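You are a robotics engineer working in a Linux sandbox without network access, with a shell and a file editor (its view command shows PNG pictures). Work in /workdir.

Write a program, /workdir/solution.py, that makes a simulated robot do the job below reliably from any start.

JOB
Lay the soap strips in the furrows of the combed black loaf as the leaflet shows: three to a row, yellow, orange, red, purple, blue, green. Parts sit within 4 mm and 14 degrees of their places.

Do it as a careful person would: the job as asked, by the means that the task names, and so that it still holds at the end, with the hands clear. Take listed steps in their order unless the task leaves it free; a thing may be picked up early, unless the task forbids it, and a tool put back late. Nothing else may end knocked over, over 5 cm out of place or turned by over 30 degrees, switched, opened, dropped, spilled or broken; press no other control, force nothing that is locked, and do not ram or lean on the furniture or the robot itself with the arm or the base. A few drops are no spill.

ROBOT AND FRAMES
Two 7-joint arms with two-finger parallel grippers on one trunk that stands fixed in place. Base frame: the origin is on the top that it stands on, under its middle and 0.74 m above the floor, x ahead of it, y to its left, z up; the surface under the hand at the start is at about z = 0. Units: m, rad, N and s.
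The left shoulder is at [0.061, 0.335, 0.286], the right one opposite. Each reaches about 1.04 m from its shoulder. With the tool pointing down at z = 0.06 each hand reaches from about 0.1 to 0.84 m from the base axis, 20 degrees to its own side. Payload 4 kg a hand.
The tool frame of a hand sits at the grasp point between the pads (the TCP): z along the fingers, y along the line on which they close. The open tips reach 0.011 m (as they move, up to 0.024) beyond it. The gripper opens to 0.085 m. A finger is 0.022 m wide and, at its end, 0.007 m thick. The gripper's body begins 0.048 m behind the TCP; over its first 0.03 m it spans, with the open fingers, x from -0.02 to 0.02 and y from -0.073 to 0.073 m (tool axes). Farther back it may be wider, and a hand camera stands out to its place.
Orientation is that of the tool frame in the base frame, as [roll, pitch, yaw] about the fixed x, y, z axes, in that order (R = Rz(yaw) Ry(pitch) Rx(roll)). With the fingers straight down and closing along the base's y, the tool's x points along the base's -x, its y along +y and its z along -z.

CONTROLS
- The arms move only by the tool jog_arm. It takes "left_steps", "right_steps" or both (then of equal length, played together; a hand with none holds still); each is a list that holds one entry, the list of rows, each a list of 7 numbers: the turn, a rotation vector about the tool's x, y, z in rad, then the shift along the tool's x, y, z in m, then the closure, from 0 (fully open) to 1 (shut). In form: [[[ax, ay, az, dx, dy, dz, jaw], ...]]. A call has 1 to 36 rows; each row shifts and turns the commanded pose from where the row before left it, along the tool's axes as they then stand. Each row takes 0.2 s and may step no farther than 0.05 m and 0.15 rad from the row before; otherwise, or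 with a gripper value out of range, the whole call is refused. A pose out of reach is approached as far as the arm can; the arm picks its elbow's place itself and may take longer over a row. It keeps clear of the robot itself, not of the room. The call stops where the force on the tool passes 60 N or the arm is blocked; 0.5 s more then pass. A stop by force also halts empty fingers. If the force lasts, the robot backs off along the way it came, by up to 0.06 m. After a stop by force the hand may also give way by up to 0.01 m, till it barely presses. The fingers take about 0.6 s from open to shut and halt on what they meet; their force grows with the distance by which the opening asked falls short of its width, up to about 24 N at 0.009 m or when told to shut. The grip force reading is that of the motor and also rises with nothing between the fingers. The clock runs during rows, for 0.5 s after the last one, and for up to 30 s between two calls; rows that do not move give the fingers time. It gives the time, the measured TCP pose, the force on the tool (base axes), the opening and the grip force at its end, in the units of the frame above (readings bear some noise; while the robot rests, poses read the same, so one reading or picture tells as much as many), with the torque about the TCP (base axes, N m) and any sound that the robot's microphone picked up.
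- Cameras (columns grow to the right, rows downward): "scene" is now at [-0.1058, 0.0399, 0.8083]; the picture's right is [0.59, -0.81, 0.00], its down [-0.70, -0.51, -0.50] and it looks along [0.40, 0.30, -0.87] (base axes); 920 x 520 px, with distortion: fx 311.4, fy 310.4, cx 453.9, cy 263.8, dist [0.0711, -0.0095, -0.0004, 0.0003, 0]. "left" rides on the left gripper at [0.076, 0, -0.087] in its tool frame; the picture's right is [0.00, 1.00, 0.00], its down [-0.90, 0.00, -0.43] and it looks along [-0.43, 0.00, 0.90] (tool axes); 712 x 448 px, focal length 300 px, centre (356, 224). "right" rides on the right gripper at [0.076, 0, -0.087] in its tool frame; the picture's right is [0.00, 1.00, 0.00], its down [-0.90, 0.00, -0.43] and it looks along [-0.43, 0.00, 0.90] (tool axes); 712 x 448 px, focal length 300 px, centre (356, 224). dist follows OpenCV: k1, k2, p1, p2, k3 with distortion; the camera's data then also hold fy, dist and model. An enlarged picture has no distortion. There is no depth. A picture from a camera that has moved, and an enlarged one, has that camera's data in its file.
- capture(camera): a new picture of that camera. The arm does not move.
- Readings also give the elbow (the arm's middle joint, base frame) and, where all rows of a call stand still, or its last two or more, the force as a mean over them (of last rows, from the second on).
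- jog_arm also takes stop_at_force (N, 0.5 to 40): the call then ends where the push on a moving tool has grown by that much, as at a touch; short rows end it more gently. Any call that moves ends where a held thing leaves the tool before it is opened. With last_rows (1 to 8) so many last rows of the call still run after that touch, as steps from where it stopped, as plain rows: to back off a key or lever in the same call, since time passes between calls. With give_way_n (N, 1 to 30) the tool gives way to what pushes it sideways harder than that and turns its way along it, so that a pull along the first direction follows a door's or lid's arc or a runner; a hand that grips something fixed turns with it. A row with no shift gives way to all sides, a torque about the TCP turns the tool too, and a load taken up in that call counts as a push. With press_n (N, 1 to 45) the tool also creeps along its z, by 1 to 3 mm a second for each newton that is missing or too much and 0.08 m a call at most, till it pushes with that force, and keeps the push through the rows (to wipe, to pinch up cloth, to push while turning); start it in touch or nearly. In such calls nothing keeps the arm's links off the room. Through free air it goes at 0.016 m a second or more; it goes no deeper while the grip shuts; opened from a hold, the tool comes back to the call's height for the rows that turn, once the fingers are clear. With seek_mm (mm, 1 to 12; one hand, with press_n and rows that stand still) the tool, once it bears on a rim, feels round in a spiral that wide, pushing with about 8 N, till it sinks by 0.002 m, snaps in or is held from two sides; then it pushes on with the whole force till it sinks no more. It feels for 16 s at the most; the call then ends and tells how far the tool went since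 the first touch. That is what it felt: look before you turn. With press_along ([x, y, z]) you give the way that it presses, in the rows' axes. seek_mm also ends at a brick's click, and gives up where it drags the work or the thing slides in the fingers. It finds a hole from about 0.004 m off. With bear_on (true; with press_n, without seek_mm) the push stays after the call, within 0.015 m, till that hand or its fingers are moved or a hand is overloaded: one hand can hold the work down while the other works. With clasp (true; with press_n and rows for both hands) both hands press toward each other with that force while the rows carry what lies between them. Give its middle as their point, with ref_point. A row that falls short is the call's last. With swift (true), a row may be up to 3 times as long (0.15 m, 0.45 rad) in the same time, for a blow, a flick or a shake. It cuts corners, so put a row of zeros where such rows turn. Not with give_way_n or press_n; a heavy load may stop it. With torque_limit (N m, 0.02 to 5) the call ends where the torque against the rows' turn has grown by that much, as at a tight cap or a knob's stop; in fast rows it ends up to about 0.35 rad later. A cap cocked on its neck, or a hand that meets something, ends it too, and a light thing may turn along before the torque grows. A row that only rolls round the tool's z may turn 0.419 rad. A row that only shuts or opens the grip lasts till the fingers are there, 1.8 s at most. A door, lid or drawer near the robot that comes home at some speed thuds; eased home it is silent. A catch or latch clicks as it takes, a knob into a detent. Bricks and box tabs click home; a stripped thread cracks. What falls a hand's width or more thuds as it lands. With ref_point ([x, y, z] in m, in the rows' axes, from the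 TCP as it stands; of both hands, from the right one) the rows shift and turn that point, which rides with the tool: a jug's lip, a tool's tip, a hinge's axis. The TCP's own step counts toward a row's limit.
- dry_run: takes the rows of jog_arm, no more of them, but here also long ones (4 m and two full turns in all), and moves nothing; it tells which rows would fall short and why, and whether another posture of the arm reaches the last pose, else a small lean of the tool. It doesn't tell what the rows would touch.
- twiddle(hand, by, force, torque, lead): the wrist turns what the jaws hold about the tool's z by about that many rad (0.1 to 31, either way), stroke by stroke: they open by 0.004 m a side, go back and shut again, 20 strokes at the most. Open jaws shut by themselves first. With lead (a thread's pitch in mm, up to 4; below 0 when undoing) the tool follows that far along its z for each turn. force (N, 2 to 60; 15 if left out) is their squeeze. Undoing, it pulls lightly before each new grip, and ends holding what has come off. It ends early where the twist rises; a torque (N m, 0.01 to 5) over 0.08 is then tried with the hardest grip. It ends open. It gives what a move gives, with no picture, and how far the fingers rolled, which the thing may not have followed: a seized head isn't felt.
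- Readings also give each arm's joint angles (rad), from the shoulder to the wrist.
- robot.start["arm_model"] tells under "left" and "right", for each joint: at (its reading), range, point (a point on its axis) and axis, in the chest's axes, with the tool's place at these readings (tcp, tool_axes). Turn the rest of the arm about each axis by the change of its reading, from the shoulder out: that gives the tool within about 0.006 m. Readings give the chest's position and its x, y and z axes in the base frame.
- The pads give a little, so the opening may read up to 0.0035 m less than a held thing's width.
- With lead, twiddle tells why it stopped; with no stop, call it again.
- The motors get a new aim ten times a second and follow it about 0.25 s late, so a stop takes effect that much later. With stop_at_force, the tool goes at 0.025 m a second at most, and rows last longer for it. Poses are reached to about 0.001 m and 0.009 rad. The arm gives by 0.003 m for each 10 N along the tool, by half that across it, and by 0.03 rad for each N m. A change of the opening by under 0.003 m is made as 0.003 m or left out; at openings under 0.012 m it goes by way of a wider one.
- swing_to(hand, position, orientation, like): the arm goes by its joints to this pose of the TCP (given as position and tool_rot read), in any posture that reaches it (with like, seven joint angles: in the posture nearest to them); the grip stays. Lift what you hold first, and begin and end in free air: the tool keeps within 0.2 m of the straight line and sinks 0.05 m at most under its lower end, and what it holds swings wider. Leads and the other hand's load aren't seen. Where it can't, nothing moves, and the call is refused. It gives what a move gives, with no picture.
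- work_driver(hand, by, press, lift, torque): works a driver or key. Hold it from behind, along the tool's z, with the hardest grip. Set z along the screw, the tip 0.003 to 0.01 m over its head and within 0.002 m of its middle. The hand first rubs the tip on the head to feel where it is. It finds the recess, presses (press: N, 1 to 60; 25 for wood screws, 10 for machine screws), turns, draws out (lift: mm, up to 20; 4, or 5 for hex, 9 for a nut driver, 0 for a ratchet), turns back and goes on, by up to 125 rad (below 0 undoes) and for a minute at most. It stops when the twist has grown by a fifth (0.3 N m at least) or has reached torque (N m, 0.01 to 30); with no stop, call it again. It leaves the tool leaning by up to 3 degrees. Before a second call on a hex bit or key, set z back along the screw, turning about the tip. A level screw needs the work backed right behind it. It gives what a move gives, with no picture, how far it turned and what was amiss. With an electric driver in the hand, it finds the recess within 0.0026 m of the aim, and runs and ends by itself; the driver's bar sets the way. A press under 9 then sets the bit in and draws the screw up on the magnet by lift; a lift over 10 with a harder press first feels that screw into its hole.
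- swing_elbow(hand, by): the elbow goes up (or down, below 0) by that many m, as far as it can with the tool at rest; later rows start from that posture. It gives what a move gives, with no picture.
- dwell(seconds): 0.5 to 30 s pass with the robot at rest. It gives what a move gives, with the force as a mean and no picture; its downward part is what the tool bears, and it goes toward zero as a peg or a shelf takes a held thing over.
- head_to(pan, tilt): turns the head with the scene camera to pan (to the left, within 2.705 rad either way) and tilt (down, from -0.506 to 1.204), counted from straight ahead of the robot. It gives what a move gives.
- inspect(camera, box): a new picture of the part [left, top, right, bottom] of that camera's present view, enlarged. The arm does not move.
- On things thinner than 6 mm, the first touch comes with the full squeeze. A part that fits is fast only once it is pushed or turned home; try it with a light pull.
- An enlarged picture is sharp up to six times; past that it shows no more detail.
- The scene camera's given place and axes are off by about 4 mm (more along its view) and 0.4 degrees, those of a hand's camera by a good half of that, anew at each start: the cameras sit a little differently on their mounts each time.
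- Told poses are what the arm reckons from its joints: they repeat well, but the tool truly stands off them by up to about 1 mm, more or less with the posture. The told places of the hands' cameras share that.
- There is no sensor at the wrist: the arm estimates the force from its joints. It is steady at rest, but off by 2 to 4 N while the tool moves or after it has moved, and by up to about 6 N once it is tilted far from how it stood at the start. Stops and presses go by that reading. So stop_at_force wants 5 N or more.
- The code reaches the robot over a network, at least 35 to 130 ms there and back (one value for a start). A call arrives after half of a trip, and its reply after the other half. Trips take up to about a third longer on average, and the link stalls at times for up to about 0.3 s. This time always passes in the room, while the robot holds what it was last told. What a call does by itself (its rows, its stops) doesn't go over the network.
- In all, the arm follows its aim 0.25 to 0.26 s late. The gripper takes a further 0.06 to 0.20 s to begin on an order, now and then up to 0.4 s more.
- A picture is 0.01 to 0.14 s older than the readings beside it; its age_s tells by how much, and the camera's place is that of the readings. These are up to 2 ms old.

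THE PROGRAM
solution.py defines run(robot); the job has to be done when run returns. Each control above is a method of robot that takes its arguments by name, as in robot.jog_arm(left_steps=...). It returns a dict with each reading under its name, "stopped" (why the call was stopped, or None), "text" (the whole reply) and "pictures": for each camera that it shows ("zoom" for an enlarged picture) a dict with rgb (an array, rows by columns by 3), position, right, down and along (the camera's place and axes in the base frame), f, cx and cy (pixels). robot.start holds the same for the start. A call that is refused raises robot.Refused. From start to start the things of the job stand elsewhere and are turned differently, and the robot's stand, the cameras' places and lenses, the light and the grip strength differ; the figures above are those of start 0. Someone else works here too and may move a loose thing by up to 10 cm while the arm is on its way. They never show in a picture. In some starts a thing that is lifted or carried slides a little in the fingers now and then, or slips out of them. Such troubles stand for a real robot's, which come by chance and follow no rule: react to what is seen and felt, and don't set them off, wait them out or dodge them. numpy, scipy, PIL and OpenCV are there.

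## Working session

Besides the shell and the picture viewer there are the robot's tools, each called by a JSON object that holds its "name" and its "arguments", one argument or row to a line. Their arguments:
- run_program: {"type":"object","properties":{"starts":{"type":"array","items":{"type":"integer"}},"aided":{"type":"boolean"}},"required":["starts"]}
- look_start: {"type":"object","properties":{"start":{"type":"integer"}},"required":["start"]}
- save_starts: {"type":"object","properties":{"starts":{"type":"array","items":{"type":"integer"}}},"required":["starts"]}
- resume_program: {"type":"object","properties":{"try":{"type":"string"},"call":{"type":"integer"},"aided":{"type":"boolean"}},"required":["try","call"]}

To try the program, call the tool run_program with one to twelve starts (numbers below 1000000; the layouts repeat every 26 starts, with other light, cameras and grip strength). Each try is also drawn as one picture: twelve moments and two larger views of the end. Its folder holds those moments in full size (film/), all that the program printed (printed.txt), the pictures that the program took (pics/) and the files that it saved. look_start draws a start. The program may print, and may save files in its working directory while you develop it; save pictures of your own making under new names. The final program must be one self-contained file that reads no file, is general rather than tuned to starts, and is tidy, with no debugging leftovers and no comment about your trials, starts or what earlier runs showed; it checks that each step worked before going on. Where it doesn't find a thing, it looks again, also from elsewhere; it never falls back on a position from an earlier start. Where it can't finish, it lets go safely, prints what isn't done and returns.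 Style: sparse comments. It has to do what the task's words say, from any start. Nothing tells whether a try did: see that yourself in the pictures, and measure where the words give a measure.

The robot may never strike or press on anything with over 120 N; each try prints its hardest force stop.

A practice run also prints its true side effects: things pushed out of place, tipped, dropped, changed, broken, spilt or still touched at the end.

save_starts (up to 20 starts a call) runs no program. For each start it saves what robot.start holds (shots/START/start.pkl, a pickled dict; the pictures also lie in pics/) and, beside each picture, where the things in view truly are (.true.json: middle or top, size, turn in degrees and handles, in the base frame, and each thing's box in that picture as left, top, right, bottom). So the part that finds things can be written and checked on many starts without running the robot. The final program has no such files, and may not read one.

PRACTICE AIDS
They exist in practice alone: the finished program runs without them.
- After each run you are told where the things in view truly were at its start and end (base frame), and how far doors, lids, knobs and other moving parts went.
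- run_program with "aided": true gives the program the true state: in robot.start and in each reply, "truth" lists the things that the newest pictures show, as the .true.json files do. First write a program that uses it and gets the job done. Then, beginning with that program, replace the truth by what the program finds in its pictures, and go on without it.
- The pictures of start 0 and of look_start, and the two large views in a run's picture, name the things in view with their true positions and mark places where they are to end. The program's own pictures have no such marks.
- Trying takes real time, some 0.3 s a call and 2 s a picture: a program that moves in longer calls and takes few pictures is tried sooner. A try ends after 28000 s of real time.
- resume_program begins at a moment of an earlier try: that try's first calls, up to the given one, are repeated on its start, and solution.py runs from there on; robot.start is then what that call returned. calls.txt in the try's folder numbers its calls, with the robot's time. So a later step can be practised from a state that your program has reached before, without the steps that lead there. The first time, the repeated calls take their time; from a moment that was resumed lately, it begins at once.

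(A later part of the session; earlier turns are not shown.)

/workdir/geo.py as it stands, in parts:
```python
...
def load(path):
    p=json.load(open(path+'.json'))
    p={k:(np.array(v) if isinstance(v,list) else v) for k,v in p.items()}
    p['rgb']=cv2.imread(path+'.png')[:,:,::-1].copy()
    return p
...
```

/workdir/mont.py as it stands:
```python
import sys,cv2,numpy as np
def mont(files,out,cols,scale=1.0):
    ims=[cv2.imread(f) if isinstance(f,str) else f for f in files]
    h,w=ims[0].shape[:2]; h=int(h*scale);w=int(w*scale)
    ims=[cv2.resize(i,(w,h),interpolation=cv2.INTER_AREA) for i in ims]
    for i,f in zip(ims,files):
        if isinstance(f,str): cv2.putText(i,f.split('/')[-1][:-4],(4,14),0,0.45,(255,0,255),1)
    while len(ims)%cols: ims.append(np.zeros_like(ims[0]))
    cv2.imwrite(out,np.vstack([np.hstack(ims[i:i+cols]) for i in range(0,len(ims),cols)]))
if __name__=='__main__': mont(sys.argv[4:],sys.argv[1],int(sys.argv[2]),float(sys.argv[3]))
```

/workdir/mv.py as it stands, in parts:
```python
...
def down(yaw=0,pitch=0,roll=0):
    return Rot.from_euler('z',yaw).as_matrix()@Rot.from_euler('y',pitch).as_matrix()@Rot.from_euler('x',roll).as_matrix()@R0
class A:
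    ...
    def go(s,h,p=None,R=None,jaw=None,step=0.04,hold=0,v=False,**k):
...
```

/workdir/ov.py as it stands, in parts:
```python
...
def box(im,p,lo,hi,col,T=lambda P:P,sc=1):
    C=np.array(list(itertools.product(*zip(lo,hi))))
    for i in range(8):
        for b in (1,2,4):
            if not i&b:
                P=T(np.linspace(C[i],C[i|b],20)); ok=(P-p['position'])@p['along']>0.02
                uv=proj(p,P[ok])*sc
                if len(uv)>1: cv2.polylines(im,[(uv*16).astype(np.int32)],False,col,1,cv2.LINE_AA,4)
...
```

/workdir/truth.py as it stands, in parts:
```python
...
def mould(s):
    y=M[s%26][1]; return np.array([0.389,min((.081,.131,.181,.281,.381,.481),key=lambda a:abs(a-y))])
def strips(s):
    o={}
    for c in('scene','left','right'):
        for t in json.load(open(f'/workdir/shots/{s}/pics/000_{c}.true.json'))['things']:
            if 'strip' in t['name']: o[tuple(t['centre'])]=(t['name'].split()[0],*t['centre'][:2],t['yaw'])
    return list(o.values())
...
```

```bash
cd /workdir; cat > t.py <<'E'
from ov import *
o=np.array([.389,.081,0])
B=[((.134,-.22,.066),(.34,.22,.081)),((.14,.205,0),(.34,.222,.07)),((.14,-.222,0),(.34,-.205,.07)),((-.06,-.187,.066),(.06,.187,.087)),
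((-.078,-.41,0),(.078,-.372,.057)),((-.06,-.41,0),(.06,-.36,.02))]
ims=[]
for f in ['014_start6/pics/005_left','014_start6/pics/029_left','014_start6/pics/010_right','012_start8/pics/'+sorted(x for x in __import__('os').listdir('runs/012_start8/pics') if x.endswith('right.png'))[-1][:-4]]:
    p=load('runs/'+f); im=cv2.resize(p['rgb'][:,:,::-1],None,fx=1.2,fy=1.2,interpolation=cv2.INTER_CUBIC)
    for lo,hi in B: box(im,p,lo,hi,(0,255,0),lambda P:P+o,1.2)
    ims.append(im[:430])
mont(ims,'v/m.png',2)
E
python t.py
```

```text
(no output)
```

View /workdir/v/m.png

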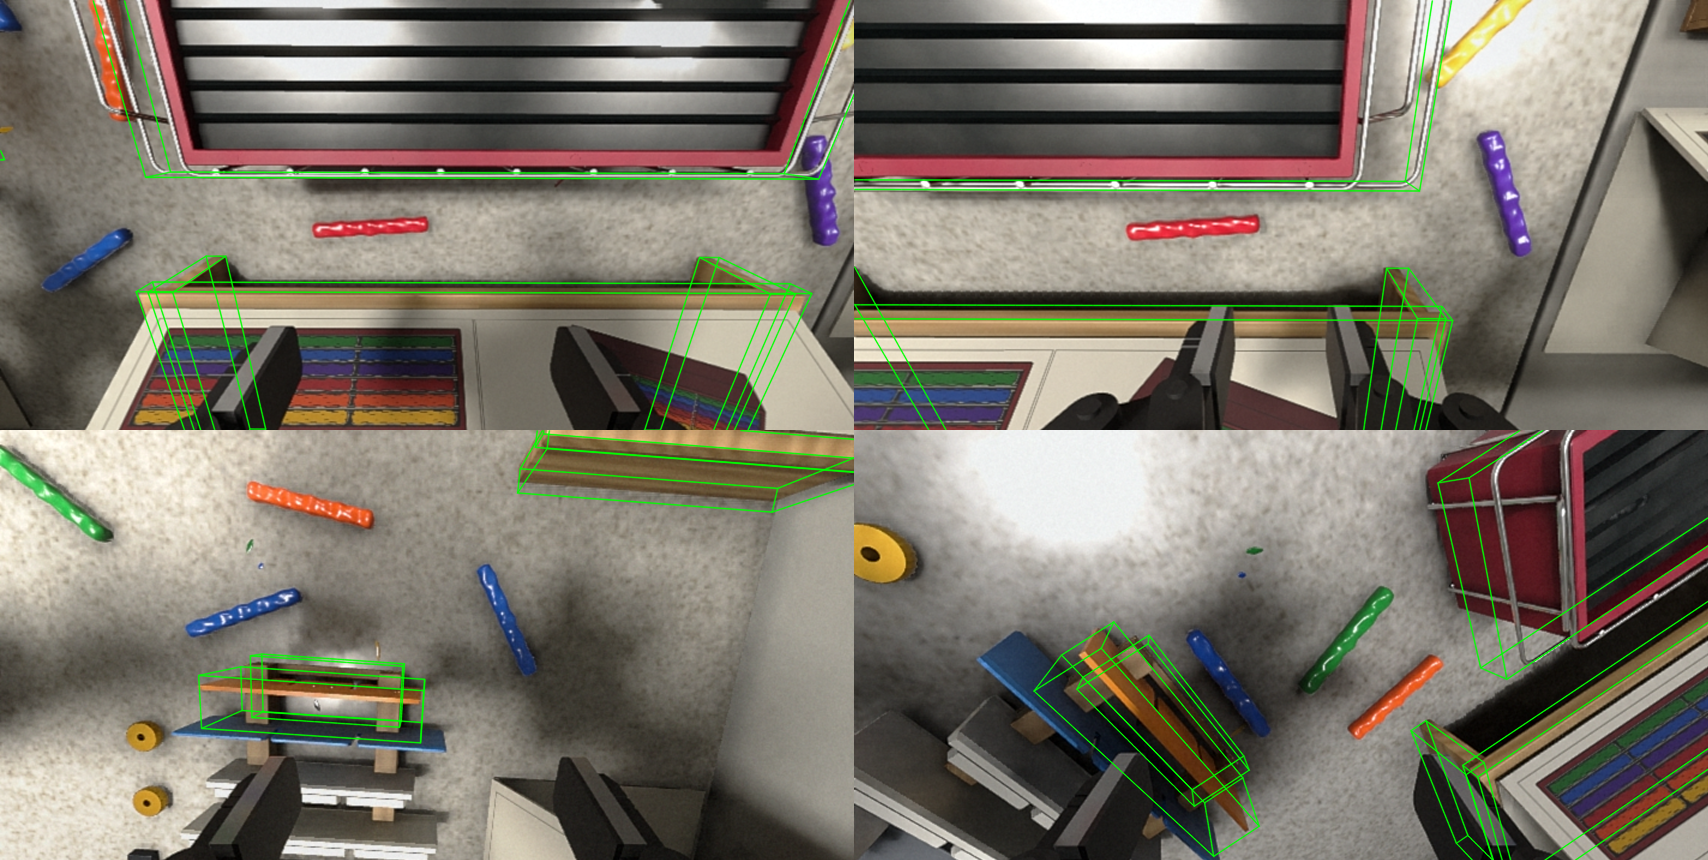

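```bash
mkdir -p /workdir/src; cd /workdir/src; cat > a_base.py <<'E'
"""Lay 18 soap strips in the furrows of the combed loaf, three to a row, in rainbow order."""
import itertools
from types import SimpleNamespace

import cv2
import numpy as np
from scipy.ndimage import map_coordinates
from scipy.optimize import least_squares
from scipy.spatial.transform import Rotation

# Hue ranges in degrees, listed from the far furrow to the near one.
COLOURS = {'yellow': (30, 90), 'orange': (4, 30), 'red': (-25, 4),
           'purple': (238, 290), 'blue': (195, 238), 'green': (100, 170)}

LENGTH, WIDTH, HEIGHT = 0.095, 0.013, 0.0147
RIM_Z, FLOOR_Z = 0.0996, 0.0916
RIM_OUTER, RIM_INNER = (0.0518, 0.1538), (0.0445, 0.148)
FURROWS = (0.0365, 0.0222, 0.0074, -0.0074, -0.0222, -0.0365)
SEATS = (-0.098, 0.0, 0.098)

SPAN, TIP = 0.0853, 0.0244   # widest opening; how far the tips reach past the TCP
OPEN, LOOSE = 0.026, 0.016   # openings to take and to let go of a strip
GRIP_Z = 0.0063              # height of the tips above a strip's underside
MARGIN = 0.004
deg = np.radians
inv = np.linalg.inv


class Trouble(Exception):
    """A step did not go as planned."""


# ---------------------------------------------------------------- geometry

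def frame(x=0.0, y=0.0, z=0.0, yaw=0.0, pitch=0.0, roll=0.0):
    x, y, z, yaw, pitch, roll = np.broadcast_arrays(x, y, z, yaw, pitch, roll)
    T = np.tile(np.eye(4), (x.size, 1, 1))
    angles = np.stack([roll, pitch, yaw], -1).reshape(-1, 3)
    T[:, :3, :3] = Rotation.from_euler('xyz', angles).as_matrix()
    T[:, :3, 3] = np.stack([x, y, z], -1).reshape(-1, 3)
    return T.reshape(x.shape + (4, 4))


DOWN = np.diag([-1.0, 1.0, -1.0, 1.0])
FLIP = np.diag([-1.0, -1.0, 1.0, 1.0])


def grid(*axes):
    return [a.ravel() for a in np.meshgrid(*axes, indexing='ij')]


def apply(T, points):
    return np.asarray(points) @ T[..., :3, :3].swapaxes(-1, -2) + T[..., None, :3, 3]


def shifted(T, by):
    T = T.copy()
    T[..., :3, 3] += by
    return T


def raised(T, by):
    return shifted(T, [0, 0, by])


def heading(T):
    return np.arctan2(T[..., 1, 0], T[..., 0, 0])


def half_turn(angle):
    return (angle + np.pi / 2) % np.pi - np.pi / 2


def apart(A, B):
    """Distance and angle between two strip poses; a strip's ends are alike."""
    return np.linalg.norm(A[:2, 3] - B[:2, 3]), abs(half_turn(heading(A) - heading(B)))


def turns(R):
    return Rotation.from_matrix(R).as_rotvec()


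def line(A, B):
    turn, shift = turns(A[:3, :3].T @ B[:3, :3]), B[:3, 3] - A[:3, 3]
    count = 2 + int(max(np.linalg.norm(shift) / 0.003, np.linalg.norm(turn) / 0.012))
    t = np.linspace(0, 1, count)[:, None]
    T = shifted(np.tile(A, (count, 1, 1)), t * shift)
    T[:, :3, :3] = A[:3, :3] @ Rotation.from_rotvec(t * turn).as_matrix()
    return T


def thinned(path, step, turn):
    """Poses of a dense path, about step metres or turn radians apart."""
    shift = np.linalg.norm(np.diff(path[:, :3, 3], axis=0), axis=1)
    angle = np.linalg.norm(turns(path[:-1, :3, :3].swapaxes(1, 2) @ path[1:, :3, :3]), axis=1)
    effort = np.r_[0, np.cumsum(np.maximum(shift / step, angle / turn) + 1e-9)]
    marks = np.linspace(0, effort[-1], 1 + int(np.ceil(effort[-1])))
    return np.unique(np.searchsorted(effort, marks).clip(0, len(path) - 1))


class Solid:
    """A box in some frame, with its surface blown up by a radius."""

    def __init__(self, T, x0, x1, y0, y1, z0, z1, radius=0.0, owner=None):
        low, high = np.sort([[x0, y0, z0], [x1, y1, z1]], axis=0)
        T = T @ frame(*(low + high) / 2)
        self.R, self.centre = T[:3, :3].astype(np.float32), T[:3, 3].astype(np.float32)
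        self.half, self.radius, self.owner = ((high - low) / 2).astype(np.float32), radius, owner
        self.extent = np.abs(self.R) @ self.half + radius

    def distance(self, points):
        over = np.abs((points - self.centre) @ self.R) - self.half
        out = np.maximum(over, 0)
        return np.sqrt(np.einsum('...i,...i', out, out)) - self.radius - 0.01 * ~out.any(-1)

    def blocks(self, eye, rays, pad):
        """Whether the stretches from eye to eye + ray pass through it."""
        start, rays = (eye - self.centre) @ self.R, rays @ self.R + 1e-12
        middle, half = -start / rays, (self.half + self.radius + pad) / np.abs(rays)
        return (middle - half).max(-1).clip(0) < np.minimum((middle + half).min(-1), 1)


def clearance(points, radii, solids, cap=0.03):
    """Least distance of each set of balls (sets, balls, 3) from the solids."""
    points = points.astype(np.float32)
    reach = np.broadcast_to(radii, points.shape[1]).astype(np.float32)
    low, high = (points - reach[:, None]).min(1) - cap, (points + reach[:, None]).max(1) + cap
    least = np.full(len(points), cap)
    for s in solids:
        near = ((low < s.centre + s.extent) & (high > s.centre - s.extent)).all(1) & (least > 0)
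        if near.any():
            least[near] = np.minimum(least[near], (s.distance(points[near]) - reach).min(1))
    return least


def mould_solids(T):
    return [Solid(T, -0.058, 0.058, -0.159, 0.159, 0, 0.1, 0.002),
            Solid(T, -0.056, 0.056, -0.183, 0.183, 0.072, 0.083, 0.004),
            Solid(T, -0.033, 0.033, 0.16, 0.184, 0.09, 0.113, 0.003),
            Solid(T, -0.033, 0.033, -0.16, -0.184, 0.09, 0.113, 0.003)]


def bench_solids(T):
    """Leaflets, racks and trays, in the frame of the mould's place on the bench."""
    solids = [Solid(T, *box) for box in (
        (0.135, 0.345, -0.22, 0.22, 0.066, 0.081), (0.142, 0.345, 0.205, 0.22, 0, 0.07),
        (0.142, 0.345, -0.205, -0.22, 0, 0.07), (-0.06, 0.06, -0.361, -0.41, 0, 0.016),
        (-0.078, 0.078, -0.373, -0.41, 0, 0.057), (-0.11, 0.11, -0.405, -0.52, 0, 0.058),
        (-0.17, -0.14, -0.42, -0.51, 0, 0.013), (-0.2, 0.15, -0.52, -1.2, 0, 0.085),
        (-0.215, -0.01, 0.355, 0.71, 0, 0.06), (-0.36, -0.25, 0.36, 0.75, 0, 0.07))]
    for x, y, z in ((0.1445, 0, 0.08), (0.0275, 0.56, 0), (0.1445, -0.665, 0)):
        solids.append(Solid(T @ frame(x, y, z, pitch=deg(36)), 0, 0.005, -0.21, 0.21, 0, 0.33))
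        solids.append(Solid(T @ frame(x, y, z), 0.1, 0.25, -0.21, 0.21, 0, 0.13))
    return solids


def strip_solid(T):
    return Solid(T, -LENGTH / 2, LENGTH / 2, -WIDTH / 2, WIDTH / 2, 0, HEIGHT)


MAST = [Solid(frame(), 0, 0, 0, 0, 0, 0.01, 0.05),
        Solid(frame(), -0.06, 0.065, -0.03, 0.03, 0.04, 0.12),
        Solid(frame(-0.02, pitch=-0.16), 0, 0, 0, 0, 0.1, 0.8, 0.03)]
SPINE = np.c_[np.linspace(-0.041, 0.041, 12), np.zeros(12), np.full(12, HEIGHT / 2)]
SHAPE = np.array([(sx * x, sy * y, z) for sx in (-1, 1) for sy in (-1, 1) for x, y, z in (
    (0.0473, 0.0045, 0), (0.045, 0.0058, 0), (0.0475, 0.0045, 0.009), (0.045, 0.0064, 0.003),
    (0.045, 0.0064, 0.009), (0.0468, 0.003, 0.0125), (0.044, 0.0048, 0.0128), (0.043, 0.0018, HEIGHT))])


def tip_reach(opening):
    return TIP - 0.057 + np.sqrt(0.057 ** 2 - max(opening / 2 - 0.006, 0) ** 2)


def finger_sections(opening):
    """Cross-sections of one finger, from its tip back: half x, inner y, outer y, z."""
    w, tip = opening / 2, tip_reach(opening)
    return np.array([(0.009, w, w + 0.0076, tip), (0.011, w, w + 0.015, tip - 0.005),
                     (0.011, w, w + 0.017, tip - 0.034), (0.0195, w + 0.002, w + 0.029, tip - 0.045),
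                     (0.0195, w / 2 + 0.004, 0.053 + 0.5 * w, tip / 2 - 0.058),
                     (0.0195, 0.007, 0.063 + 0.24 * w, -0.07), (0.0195, 0.007, 0.05, -0.09)])


def box_surface(x0, x1, y0, y1, z0, z1):
    axes = [np.linspace(a, b, 2 + int(abs(b - a) / 0.012)) for a, b in ((x0, x1), (y0, y1), (z0, z1))]
    P = np.stack(grid(*axes), 1)
    return P[((P == P.min(0)) | (P == P.max(0))).any(1)]


CAMERA = frame(0.076, 0, -0.087, pitch=-0.444) @ frame(yaw=np.pi / 2)


def hand_balls(opening):
    """The hand and wrist as balls in the tool frame."""
    points, sections = [], finger_sections(opening)
    for a, b in zip(sections, sections[1:]):
        for x, inner, outer, z in np.linspace(a, b, 1 + int(np.ceil((a[3] - b[3]) / 0.009)), endpoint=False):
            points += [(sx * x, sy * y, z) for sx in (-1, 1) for sy in (-1, 1)
                       for y in np.linspace(inner, outer, 2 + int((outer - inner) / 0.02))]
            points += [(0, sy * outer, z) for sy in (-1, 1)]
    points = np.vstack([points, apply(CAMERA, box_surface(-0.022, 0.022, -0.021, 0.021, -0.025, 0))])
    balls = [(0, 0, z, 0.04 if z > -0.14 else 0.046) for z in np.arange(-0.112, -0.3, -0.02)]
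    balls += [(0, 0, -0.31, 0.062)] + [(0.07, y, -0.152, 0.018) for y in (-0.03, -0.01, 0.01, 0.03)]
    balls += [(-0.045, y, z, 0.017) for y in (-0.005, 0.005) for z in (-0.1, -0.11)]
    balls = np.vstack([np.c_[points, np.zeros(len(points))], balls])
    return balls[:, :3], balls[:, 3]

E
cat > b_vision.py <<'E'

# ---------------------------------------------------------------- pictures

def correction(mount):
    return frame(*mount[:3], *mount[3:6])


class View:
    """A picture with its camera. A hand camera's told place is corrected by mount."""

    def __init__(self, picture, tool=np.eye(4), mount=np.zeros(6), opening=None):
        self.rgb = np.asarray(picture['rgb']).astype(np.float32)
        self.height, self.width = self.rgb.shape[:2]
        self.focal = np.array([picture['f'], picture.get('fy', picture['f'])])
        self.middle = np.array([picture['cx'], picture['cy']]) - 0.5
        self.dist = picture.get('dist')
        told = np.eye(4)
        told[:3] = np.array([picture[k] for k in ('right', 'down', 'along', 'position')]).T
        self.tool, self.on_tool = tool, inv(tool) @ told
        self.remount(mount)
        self.hand = np.zeros((self.height, self.width), np.uint8)
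        if opening is not None:
            self.draw_hand(opening)

    def remount(self, mount):
        self.T = self.tool @ CAMERA @ correction(mount) @ inv(CAMERA) @ self.on_tool
        self.eye = self.T[:3, 3]

    def project(self, points):
        local = (points - self.eye) @ self.T[:3, :3]
        flat = local[..., :2] / np.maximum(local[..., 2:], 1e-3)
        if self.dist is not None:
            r2 = (flat ** 2).sum(-1, keepdims=True).clip(0, 4)
            flat = flat * (1 + self.dist[0] * r2 + self.dist[1] * r2 ** 2 + self.dist[4] * r2 ** 3)
        return flat * self.focal + self.middle

    def on_plane(self, pixels, z):
        flat = (pixels - self.middle) / self.focal
        rays = np.concatenate([flat, np.ones_like(flat[..., :1])], -1) @ self.T[:3, :3].T
        return self.eye + rays * (self.eye[2] - z) / np.maximum(-rays[..., 2:], 0.02)

    def silhouette(self, points, grow=0):
        mask = np.zeros_like(self.hand)
        corners = np.round(self.project(points).clip(-3000, 3000)).astype(np.int32)
        cv2.fillConvexPoly(mask, cv2.convexHull(corners), 1)
        return cv2.dilate(mask, np.ones((2 * grow + 1,) * 2, np.uint8)) > 0

    def draw_hand(self, opening):
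        sections = finger_sections(opening)[:-1]
        for a, b, side in zip([*sections[:-1]] * 2, [*sections[1:]] * 2, np.repeat((-1, 1), 5)):
            corners = [(sx * s[0], side * y, s[3]) for s in (a, b) for sx in (-1, 1) for y in s[1:3]]
            self.hand |= self.silhouette(apply(self.tool, corners), 4)
        palm = np.stack(grid((-0.02, 0.02), (-0.07, 0.07), (-0.05, -0.08)), 1)
        self.hand |= self.silhouette(apply(self.tool, palm), 4)

    def shows(self, points, solids=(), border=6):
        u, v = np.round(self.project(points).clip(-1, 5000)).astype(int).T
        inside = (u >= border) & (u < self.width - border) & (v >= border) & (v < self.height - border)
        inside[inside] = self.hand[v[inside], u[inside]] == 0
        for s in solids:
            inside &= ~s.blocks(self.eye, points - self.eye, 0.001)
        return inside

    def hidden(self, solids, z):
        """Pixels where the plane at height z is covered by the hand or a solid."""
        u, v = np.meshgrid(np.arange(0.5, self.width, 2), np.arange(0.5, self.height, 2))
        rays = (self.on_plane(np.stack([u, v], -1), z) - self.eye).astype(np.float32)
        mask = np.linalg.norm(rays, axis=-1) > 0.75
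        for s in solids:
            mask[~mask] = s.blocks(self.eye, rays[~mask], 0.002)
        mask = cv2.resize(mask.astype(np.uint8), (self.width, self.height), interpolation=cv2.INTER_NEAREST)
        mask[[0, -1]] = mask[:, [0, -1]] = 1
        return (mask | self.hand) > 0

    def cast(self):
        """The colour of grey things in this picture."""
        pixels = self.rgb[::4, ::4].reshape(-1, 3)
        top, low = pixels.max(1), pixels.min(1)
        grey = pixels[(top > 70) & (top < 235) & (top - low < 0.3 * top)]
        return np.median(grey / grey.mean(1, keepdims=True), 0) if len(grey) > 200 else np.ones(3)

    def balance(self, cast):
        hsv = cv2.cvtColor((self.rgb / cast).astype(np.float32), cv2.COLOR_RGB2HSV)
        self.hue, self.value = (hsv[..., 0] + 40) % 360 - 40, hsv[..., 2]
        self.saturation = np.minimum(hsv[..., 1], cv2.cvtColor(self.rgb, cv2.COLOR_RGB2HSV)[..., 1] + 0.03)

    def mask(self, colour):
        low, high = COLOURS[colour]
        mask = (self.hue > low - 5) & (self.hue < high + 5) & (self.saturation > 0.27)
        mask &= self.saturation * self.value > 14
        return cv2.morphologyEx(mask.astype(np.uint8), cv2.MORPH_OPEN, np.ones((2, 2), np.uint8), anchor=(0, 0)) > 0


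def spot_mould(view, centre, reach, yaws):
    """Best match of a crimson ring round something that is not bare bench: score, pose."""
    step = 0.002
    xs, ys = (np.arange(c - r - 0.17, c + r + 0.17, step) for c, r in zip(centre, reach))
    points = np.stack([*np.meshgrid(xs, ys, indexing='ij'), np.full((len(xs), len(ys)), RIM_Z)], -1)
    u, v = view.project(points).astype(np.float32).transpose(2, 0, 1)
    top = cv2.remap(view.rgb / view.cast().astype(np.float32), u, v, cv2.INTER_LINEAR) + 4
    r, g, b = top.transpose(2, 0, 1)
    known = top.max(2) > 4.5
    crimson = (np.clip(((r - g) / r - 0.25) / 0.25, 0, 1) * (b > 0.9 * g)).astype(np.float32)
    filling = (known & (crimson < 0.3) & ((top.max(2) < 90) | (top.min(2) < 0.6 * top.max(2)))).astype(np.float32)
    x, y = np.meshgrid(*[np.arange(-85, 86) * step] * 2, indexing='ij')
    best = (-np.inf, None)
    for yaw in yaws:
        a, c = np.abs(x * np.cos(yaw) + y * np.sin(yaw)), np.abs(y * np.cos(yaw) - x * np.sin(yaw))
        beyond = np.maximum(a - RIM_OUTER[0], c - RIM_OUTER[1])
        ring, inside, outside = (m / m.sum() for m in (
            (beyond < 0) & (beyond > -0.007), beyond < -0.012, (beyond > 0.001) & (beyond < 0.006)))
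        score = cv2.filter2D(crimson, -1, ring - inside - 0.5 * outside) + cv2.filter2D(filling, -1, inside)
        score = score[85:-85, 85:-85]
        i, j = np.unravel_index(score.argmax(), score.shape)
        if score[i, j] > best[0]:
            best = (score[i, j], frame(xs[i + 85], ys[j + 85], yaw=yaw))
    return best


def rim_samples():
    points, normals = [], []
    for (a, b), outward in ((RIM_OUTER, 1), (RIM_INNER, -1)):
        for s in (-1, 1):
            points += [(s * a, y, RIM_Z) for y in np.linspace(-0.14, 0.14, 60)]
            points += [(x, s * b, RIM_Z) for x in np.linspace(-0.038, 0.038, 30)]
            normals += [(s * outward, 0, 0)] * 60 + [(0, s * outward, 0)] * 30
    return np.array(points), np.array(normals, float)


RIM_POINTS, RIM_NORMALS = rim_samples()


def rim_edges(view, mould, window):
    """Look for the rim's edges where they stand free against what lies below."""
    points, normals = apply(mould, RIM_POINTS), RIM_NORMALS @ mould[:3, :3].T
    sight = view.eye - points
    which = np.flatnonzero(view.shows(points, border=10) & ((sight * normals).sum(1) < 0)
                           & (np.linalg.norm(sight, axis=1) < 2.2 * sight[:, 2]))
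    points, normals = points[which], normals[which]
    pixels = view.project(points)
    along = view.project(points + 0.001 * np.cross([0, 0, 1], normals)) - pixels
    across = along[:, ::-1] * [1, -1] / np.linalg.norm(along, axis=1, keepdims=True)
    span = ((view.project(points + window * normals) - pixels) * across).sum(1, keepdims=True)
    across, span = across * np.sign(span), np.maximum(np.abs(span), 2.5)
    trial = pixels[:, None] + (span * np.linspace(-1, 1, 81))[..., None] * across[:, None]
    redness = cv2.GaussianBlur(view.rgb[..., 0] - view.rgb[..., 1], (0, 0), 0.7)
    inner, outer = (map_coordinates(redness, (trial + k * across[:, None])[..., ::-1].transpose(2, 0, 1), order=1)
                    for k in (-1, 1))
    drop = inner - outer
    at = drop.argmax(1)
    found = (drop.max(1, initial=0) > 12) & (at > 0) & (at < 80)
    return SimpleNamespace(points=RIM_POINTS[which][found], pixels=trial[np.arange(len(at)), at][found],
                           across=across[found], expected=len(which))


def fit_rim(views, mould, mount=None, windows=(0.005, 0.002)):
    """Refine the mould's pose, and the camera's mount if given, on the rim's edges.

    Returns the pose, the mount, how many edge points should show, and the share of them that agree.
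    """
    x = np.zeros(3) if mount is None else np.r_[0, 0, 0, mount]
    spread = np.array([0.01, 0.01, 0.03] + [0.003] * 3 + [0.004] * 3)[:len(x)]

    def placed(x):
        for view in views if mount is not None else ():
            view.remount(x[3:])
        return mould @ frame(x[0], x[1], yaw=x[2])

    def misses(x):
        pose = placed(x)
        return np.concatenate([((v.project(apply(pose, e.points)) - e.pixels) * e.across).sum(1)
                               for v, e in zip(views, edges)] + [x / spread])

    for window in windows:
        pose = placed(x)
        edges = [rim_edges(view, pose, window) for view in views]
        x = least_squares(misses, x, loss='cauchy', f_scale=0.6, x_scale=1e-3).x
    expected = sum(e.expected for e in edges)
    agree = (np.abs(misses(x)[:-len(x)]) < 1.3).sum() / max(expected, 1)
    return placed(x), x[3:], expected, agree


def fit_outline(view, mask, hidden, start):
    """Fit a level strip to the extremes of a mask; those that touch hidden pixels are only bounds."""
    outline = np.vstack(cv2.findContours(mask.astype(np.uint8), cv2.RETR_EXTERNAL, cv2.CHAIN_APPROX_NONE)[0])[:, 0]
    cut = cv2.dilate(hidden.astype(np.uint8), np.ones((5, 5), np.uint8))[outline[:, 1], outline[:, 0]] > 0
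    ends = view.project(apply(start, SPINE[[0, -1]]))
    angles = np.arctan2(*(ends[1] - ends[0])[::-1]) + deg(
        np.add.outer((0, 180), (-12, 0, 12, 30, 55, 75, 84, 90, 96, 105, 125, 150)).ravel())
    ways = np.stack([np.cos(angles), np.sin(angles)])
    extent = outline @ ways
    bound = (extent[cut].max(0, initial=-np.inf) > extent.max(0) - 1)
    extent = extent.max(0) + 0.5
    scale = np.linalg.norm(start[:3, 3] - view.eye) / view.focal[0]

    def placed(x):
        return start @ frame(x[0], x[1], yaw=x[2])

    def misses(x):
        over = ((view.project(apply(placed(x), SHAPE)) @ ways).max(0) + x[3] - extent) * scale
        return np.r_[np.where(bound, np.minimum(over, 0), over), x[:3] * 0.003, x[3] * 0.0006]

    fit = least_squares(misses, np.zeros(4), loss='soft_l1', f_scale=0.001, x_scale=(1e-3, 1e-3, 0.02, 1))
    pose = placed(fit.x)
    model = view.silhouette(apply(pose, SHAPE))
    return SimpleNamespace(pose=pose, error=np.sqrt((fit.fun[:-4] ** 2).sum() / max((~bound).sum(), 1)), scale=scale,
                           ends=int(not bound[1]) + int(not bound[13]), shown=(model & ~hidden).sum() / max(model.sum(), 1),
                           filled=(model & mask).sum() / max((model & ~hidden).sum(), 1))


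def find_strips(view, hidden, z=0.0, colours=COLOURS):
    """Strips that lie level at height z."""
    found = []
    for colour in colours:
        mask = view.mask(colour) & ~hidden
        joined = cv2.morphologyEx(mask.astype(np.uint8), cv2.MORPH_CLOSE, np.ones((3, 3), np.uint8))
        _, labels, stats, _ = cv2.connectedComponentsWithStats(joined)
        for label in np.flatnonzero(stats[1:, cv2.CC_STAT_AREA] > 40) + 1:
            blob = (labels == label) & mask
            low, high = COLOURS[colour]
            if not low < np.median(view.hue[blob]) <= high:
                continue
            flat = view.on_plane(np.argwhere(blob)[:, ::-1].astype(float), z + HEIGHT / 2)[:, :2]
            middle, sides, angle = cv2.minAreaRect(flat.astype(np.float32) * 1000)
            if not (28 < max(sides) < 135 and 6 < min(sides) < 45):
                continue
            yaw = deg(angle if sides[0] > sides[1] else angle + 90)
            fit = fit_outline(view, blob, hidden, frame(middle[0] / 1000, middle[1] / 1000, z, yaw))
            if fit.error < 0.0012 + 1.2 * fit.scale and fit.filled > 0.5 and fit.ends:
                fit.colour, fit.whole = colour, fit.ends == 2 and fit.shown > 0.85
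                found.append(fit)
    return found

E
cd ..; cat > tv.py <<'E'
import sys,json,pickle,time,truth
exec(open('src/a_base.py').read()+open('src/b_vision.py').read())
E=[];
for s in range(26):
    S=pickle.load(open(f'shots/{s}/start.pkl','rb')); m=truth.mould(s); M=frame(*m)
    t0=time.time(); sc,T=spot_mould(View(S['pictures']['scene']),(.4,.2),(.2,.55),deg(np.arange(-10,11,2)))
    out=f"{s} {sc:.2f} {np.round((T[:2,3]-m)*1000)} {np.degrees(heading(T)):.0f} {time.time()-t0:.1f}s"
    sol=mould_solids(M)+bench_solids(M)+MAST+[Solid(frame(.06,y),0,0,0,0,0,.3,.05) for y in(-.33,.33)]
    TS=truth.strips(s)
    for h in('left','right'):
        t0=time.time(); v=View(S['pictures'][h],frame(*S[h+'_position'],*S[h+'_tool_rot'][::-1]),opening=.085); v.balance(v.cast())
        F=find_strips(v,v.hidden(sol,.007)); dt=time.time()-t0; got=set()
        for f in F:
            t=min(TS,key=lambda t:np.hypot(t[1]-f.pose[0,3],t[2]-f.pose[1,3])); d,a=apart(f.pose,frame(t[1],t[2],yaw=deg(t[3])))
            if d<.02 and t[0]==f.colour: E.append((d*1000,np.degrees(a),f.error*1000,f.filled,f.whole)); got.add(t)
            elif f.colour!='green': out+=f' FP {h[0]} {f.colour} {np.round(f.pose[:2,3]-m,2)} {f.whole}'
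        for t in TS:
            if t not in got and v.shows(apply(frame(t[1],t[2],yaw=deg(t[3])),SHAPE),sol).all(): out+=f' MISS {h[0]} {t}'
        p,_,n,ag=fit_rim([v],M); out+=f' | {len(F)} {dt:.1f}s rim {n} {ag:.2f}'
    print(out)
E=np.array(E); np.set_printoptions(precision=2,suppress=True)
for w in(1,0): print((E[:,4]==w).sum(),np.percentile(E[E[:,4]==w],[0,50,90,100],axis=0).T.round(2).tolist())
E
python tv.py
```

```text
0 1.61 [-3. -3.] 0 0.3s | 11 0.2s rim 180 1.00 | 6 0.2s rim 54 1.00
1 1.93 [ 1. -3.] 0 0.3s | 1 0.2s rim 8 1.00 | 12 0.2s rim 180 1.00
2 1.89 [5. 3.] 0 0.3s | 3 0.2s rim 151 1.00 | 5 0.2s rim 117 1.00
3 1.88 [ 5. -3.] 0 0.3s | 9 0.2s rim 149 0.97 MISS r ('green', 0.326, 0.06, 163.0) | 9 0.2s rim 172 1.00
4 1.86 [1. 3.] 0 0.3s | 1 0.2s rim 85 1.00 | 10 0.2s rim 143 1.00
5 1.88 [ 5. -3.] 0 0.3s | 9 0.2s rim 240 0.86 | 9 0.2s rim 104 0.99
6 1.93 [-3.  9.] 0 0.3s FP l yellow [0.19 0.21] False | 12 0.2s rim 180 1.00 | 11 0.2s rim 180 0.98
7 1.85 [5. 7.] 0 0.3s | 16 0.3s rim 88 1.00 | 5 0.2s rim 28 1.00
8 1.87 [-1.  9.] 0 0.3s | 14 0.3s rim 180 0.99 | 4 0.2s rim 136 0.65
9 1.84 [9. 9.] 0 0.3s | 13 0.2s rim 49 1.00 | 5 0.2s rim 44 1.00
10 1.83 [5. 9.] 0 0.3s | 11 0.2s rim 47 1.00 | 3 0.1s rim 45 0.33
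11 1.90 [-11.   3.] 0 0.3s | 2 0.2s rim 64 1.00 | 3 0.1s rim 147 0.61
12 1.90 [5. 7.] 0 0.3s | 2 0.2s rim 58 1.00 | 7 0.2s rim 128 0.74
13 1.89 [5. 5.] 0 0.3s | 3 0.2s rim 53 1.00 | 8 0.2s rim 128 1.00
14 1.83 [-3.  1.] 0 0.3s | 11 0.3s rim 180 0.96 | 10 0.2s rim 180 0.96
15 1.85 [5. 1.] 0 0.3s | 5 0.2s rim 48 1.00 | 12 0.2s rim 210 1.00
16 1.91 [5. 5.] 0 0.3s | 13 0.3s rim 180 1.00 | 8 0.2s rim 102 0.98
17 1.92 [-9. -1.] 0 0.3s | 9 0.2s rim 191 0.93 | 12 0.2s rim 180 1.00
18 1.86 [-3.  3.] 0 0.3s | 2 0.2s rim 105 1.00 | 9 0.2s rim 165 0.91
19 1.85 [5. 1.] 0 0.3s | 3 0.2s rim 61 1.00 | 11 0.2s rim 180 1.00
20 1.92 [-3. -3.] 0 0.3s | 2 0.2s rim 84 1.00 | 9 0.2s rim 180 1.00
21 1.74 [-7. -1.] 0 0.3s | 15 0.3s rim 88 1.00 | 2 0.2s rim 59 1.00
22 1.89 [-1. -5.] 0 0.3s | 8 0.2s rim 180 0.83 FP r yellow [ 0.18 -0.2 ] False | 6 0.2s rim 112 1.00
23 1.84 [9. 9.] 0 0.3s | 16 0.3s rim 88 0.33 | 7 0.2s rim 76 1.00
24 1.88 [-1.  1.] 0 0.3s | 10 0.2s rim 160 0.91 | 2 0.1s rim 147 0.99
25 1.85 [-1. -3.] 0 0.3s | 3 0.2s rim 3 1.00 | 4 0.2s rim 180 0.99
174 [[0.34, 2.67, 4.87, 7.78], [0.01, 0.36, 0.79, 2.5], [0.34, 0.55, 0.85, 1.4], [0.57, 0.8, 0.91, 0.97], [1.0, 1.0, 1.0, 1.0]]
188 [[0.41, 3.21, 6.24, 11.41], [0.0, 0.97, 3.73, 18.15], [0.14, 0.56, 0.95, 3.17], [0.51, 0.77, 0.87, 0.96], [0.0, 0.0, 0.0, 0.0]]
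```

```bash
cd /workdir; cat mv.py > solution.py; cat >> solution.py <<'E'
import time
def run(robot):
    a=A(robot); log=[]; t0=time.time()
    y0=0.48 if robot.start['head pan, tilt'][0]>0.4 else 0.08
    def T():
        L=[t for t in robot.capture(camera='left')['truth'] if 'red' in t['name'] and t['centre'][0]>.45]
        t=L[0]; y=np.radians(t['yaw']); d=np.array([np.cos(y),np.sin(y),0]); return np.array(t['centre']),d*np.sign(d[1]),t
    a.go('right',[0.25,-0.5,0.33],down(-0.5,0,0))
    a.go('left',[0.49,y0-.05,0.18],down(0),jaw=1)
    if y0>.4 and abs(a.last['left_joint angles'][6])>2.9: print(a.last['left_joint angles'])
    print(robot.dry_run(left_steps=[[[0,0,0,0,0,.01,1]]])['text'])
    def P(c,z): return np.r_[c[:2],z+.0244]
    for far,z,step in ((.05,.013,.008),(.05,.012,.003),(-.05,.011,.008),(.06,.0125,.015)):
        c,d,t=T(); s=np.sign(far); p=c+s*d*.022; g=np.array([.487,p[1]+far,0])
        a.go('left',P(p,.13)); a.go('left',P(p,.02),step=.02); a.go('left',P(p,z),hold=1); F=a.last['left_ft_force'][2]
        a.go('left',P(g,z),step=step); F2=a.last['left_ft_force'][2]; a.go('left',P(g,.16),step=.03)
        c2,d2,t2=T(); log.append(f"{far} z{z} F {F} {F2}: {t['centre']} {t['yaw']} -> {t2['centre']} {t2['yaw']} {t2['tilt']} moved {(c2-c)[1]/far:.2f}")
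    print('\n'.join(log),t0,time.time())
E
```

```text
(no output)
```

{"name": "run_program", "arguments": {
  "starts": [6,0],
  "aided": true
}}

```text
start 6: the program ran to its end; ended at 42 s after 31 calls; force stops 0; side effects: none; picture: runs/017_start6/film.png
truly, at the start (base frame, m): yellow soap strip middle [0.253, 0.028, 0.007], turned -2.0 degrees; yellow soap strip middle [0.103, 0.207, 0.007], turned -84.0 degrees; yellow soap strip middle [0.369, 0.328, 0.007], turned 136.0 degrees; orange soap strip middle [0.264, 0.189, 0.007], turned -15.0 degrees; orange soap strip middle [0.268, -0.077, 0.007], turned 24.0 degrees; orange soap strip middle [0.375, -0.163, 0.007], turned 171.0 degrees; red soap strip middle [0.125, -0.082, 0.007], turned 24.0 degrees; red soap strip middle [0.254, 0.089, 0.007], turned 15.0 degrees; red soap strip middle [0.501, 0.005, 0.007], turned -86.0 degrees; purple soap strip middle [0.262, 0.336, 0.007], turned 46.0 degrees; purple soap strip middle [0.473, 0.359, 0.007], turned -151.0 degrees; purple soap strip middle [0.253, -0.013, 0.007], turned 9.0 degrees; blue soap strip middle [0.261, 0.234, 0.007], turned -4.0 degrees; blue soap strip middle [0.321, -0.246, 0.007], turned 22.0 degrees; blue soap strip middle [0.531, -0.238, 0.007], turned 121.0 degrees; green soap strip middle [0.179, -0.168, 0.007], turned 144.0 degrees
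truly, at the end (base frame, m): yellow soap strip middle [0.253, 0.028, 0.007], turned -2.0 degrees; yellow soap strip middle [0.103, 0.207, 0.007], turned -84.0 degrees; yellow soap strip middle [0.369, 0.328, 0.007], turned 136.0 degrees; orange soap strip middle [0.264, 0.189, 0.007], turned -15.0 degrees; orange soap strip middle [0.268, -0.077, 0.007], turned 24.0 degrees; orange soap strip middle [0.375, -0.163, 0.007], turned 171.0 degrees; red soap strip middle [0.125, -0.082, 0.007], turned 24.0 degrees; red soap strip middle [0.254, 0.089, 0.007], turned 15.0 degrees; red soap strip middle [0.49, 0.055, 0.007], turned -84.0 degrees; purple soap strip middle [0.262, 0.336, 0.007], turned 46.0 degrees; purple soap strip middle [0.473, 0.359, 0.007], turned -151.0 degrees; purple soap strip middle [0.253, -0.013, 0.007], turned 9.0 degrees; blue soap strip middle [0.261, 0.234, 0.007], turned -4.0 degrees; blue soap strip middle [0.321, -0.246, 0.007], turned 22.0 degrees; blue soap strip middle [0.531, -0.238, 0.007], turned 121.0 degrees; green soap strip middle [0.179, -0.168, 0.007], turned 144.0 degrees
every row is in reach
l [0.4978 0.033  0.0364] err [ 0.4 -0.5  2.1] [-2 -2  0] w 0.0 F [1.3, 0.6, 2.4] 19.5  
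l [0.4892 0.04   0.0354] err [ 0.4 -0.3  3. ] [-2 -4  0] w 0.0 F [0.2, 2.2, 4.5] 19.8  
l [ 0.487  -0.01    0.0354] err [0.6 0.8 3. ] [ 0 -2  2] w 0.0 F [1.2, 3.0, 2.8] 19.8  
0.05 z0.013 F -1.7 -2.0: [0.501, 0.005, 0.007] -86.0 -> [0.499, 0.011, 0.007] -87.0 0 moved 0.12
0.05 z0.012 F 2.4 2.5: [0.499, 0.011, 0.007] -87.0 -> [0.488, 0.062, 0.007] -87.0 0 moved 1.02
-0.05 z0.011 F 4.5 2.8: [0.488, 0.062, 0.007] -87.0 -> [0.487, 0.028, 0.007] -87.0 0 moved 0.68
0.06 z0.0125 F 1.6 -1.6: [0.487, 0.028, 0.007] -87.0 -> [0.49, 0.055, 0.007] -84.0 0 moved 0.45 1798442967.1407845 1798443040.3614428

start 0: the program ran to its end; ended at 39 s after 31 calls; force stops 0; side effects: none; picture: runs/017_start0/film.png
truly, at the start (base frame, m): yellow soap strip middle [0.269, 0.417, 0.007], turned -41.0 degrees; yellow soap strip middle [0.281, 0.745, 0.007], turned 127.0 degrees; yellow soap strip middle [0.118, 0.621, 0.007], turned -65.0 degrees; orange soap strip middle [0.391, 0.706, 0.007], turned -23.0 degrees; orange soap strip middle [0.244, 0.329, 0.007], turned 19.0 degrees; orange soap strip middle [0.153, 0.162, 0.007], turned 151.0 degrees; red soap strip middle [0.239, 0.245, 0.007], turned 19.0 degrees; red soap strip middle [0.23, 0.536, 0.007], turned 4.0 degrees; red soap strip middle [0.49, 0.424, 0.007], turned -67.0 degrees; purple soap strip middle [0.054, 0.66, 0.007], turned -81.0 degrees; purple soap strip middle [0.443, 0.789, 0.007], turned -1.0 degrees; blue soap strip middle [0.265, 0.581, 0.007], turned 0.0 degrees; blue soap strip middle [0.166, 0.263, 0.007], turned -85.0 degrees; blue soap strip middle [0.38, 0.231, 0.007], turned 105.0 degrees; green soap strip middle [0.281, 0.148, 0.007], turned 7.0 degrees; green soap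 strip middle [0.263, 0.648, 0.007], turned -10.0 degrees
truly, at the end (base frame, m): yellow soap strip middle [0.269, 0.417, 0.007], turned -41.0 degrees; yellow soap strip middle [0.281, 0.745, 0.007], turned 127.0 degrees; yellow soap strip middle [0.118, 0.621, 0.007], turned -65.0 degrees; orange soap strip middle [0.391, 0.706, 0.007], turned -23.0 degrees; orange soap strip middle [0.244, 0.329, 0.007], turned 19.0 degrees; orange soap strip middle [0.153, 0.162, 0.007], turned 151.0 degrees; red soap strip middle [0.239, 0.245, 0.007], turned 19.0 degrees; red soap strip middle [0.23, 0.536, 0.007], turned 4.0 degrees; red soap strip middle [0.491, 0.485, 0.007], turned -62.0 degrees; purple soap strip middle [0.054, 0.66, 0.007], turned -81.0 degrees; purple soap strip middle [0.443, 0.789, 0.007], turned -1.0 degrees; blue soap strip middle [0.265, 0.581, 0.007], turned 0.0 degrees; blue soap strip middle [0.166, 0.263, 0.007], turned -85.0 degrees; blue soap strip middle [0.38, 0.231, 0.007], turned 105.0 degrees; green soap strip middle [0.281, 0.148, 0.007], turned 7.0 degrees; green soap strip middle [0.221, 0.494, 0.007], turned -4.0 degrees
every row is in reach
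l [0.4854 0.4763 0.0364] err [ 1.1 -0.3  2. ] [-2 -2  0] w 0.0 F [1.4, 2.9, 3.0] 16.5  
l [0.487  0.5263 0.0364] err [ 1.7 -2.3  2.2] [-6 -2  0] w 0.0 F [0.1, -2.2, 6.1] 16.4  
l [0.5056 0.4827 0.0354] err [ 0.2 -0.8  3.1] [-4 -5  2] w 0.0 F [-1.7, 2.2, 7.4] 16.9  
l [0.487  0.4327 0.0354] err [0.9 0.7 2.8] [ 0 -5  2] w 0.0 F [0.2, 4.5, 6.1] 14.0  
0.05 z0.013 F 4.3 4.1: [0.49, 0.424, 0.007] -67.0 -> [0.494, 0.456, 0.007] -67.0 0 moved 0.64
0.05 z0.012 F 3.0 6.1: [0.494, 0.456, 0.007] -67.0 -> [0.497, 0.503, 0.007] -67.0 0 moved 0.94
-0.05 z0.011 F 7.4 6.1: [0.497, 0.503, 0.007] -67.0 -> [0.486, 0.468, 0.007] -68.0 0 moved 0.70
0.06 z0.0125 F 3.5 1.0: [0.486, 0.468, 0.007] -68.0 -> [0.491, 0.485, 0.007] -62.0 0 moved 0.28 1798442967.8063245 1798443035.2214096
```

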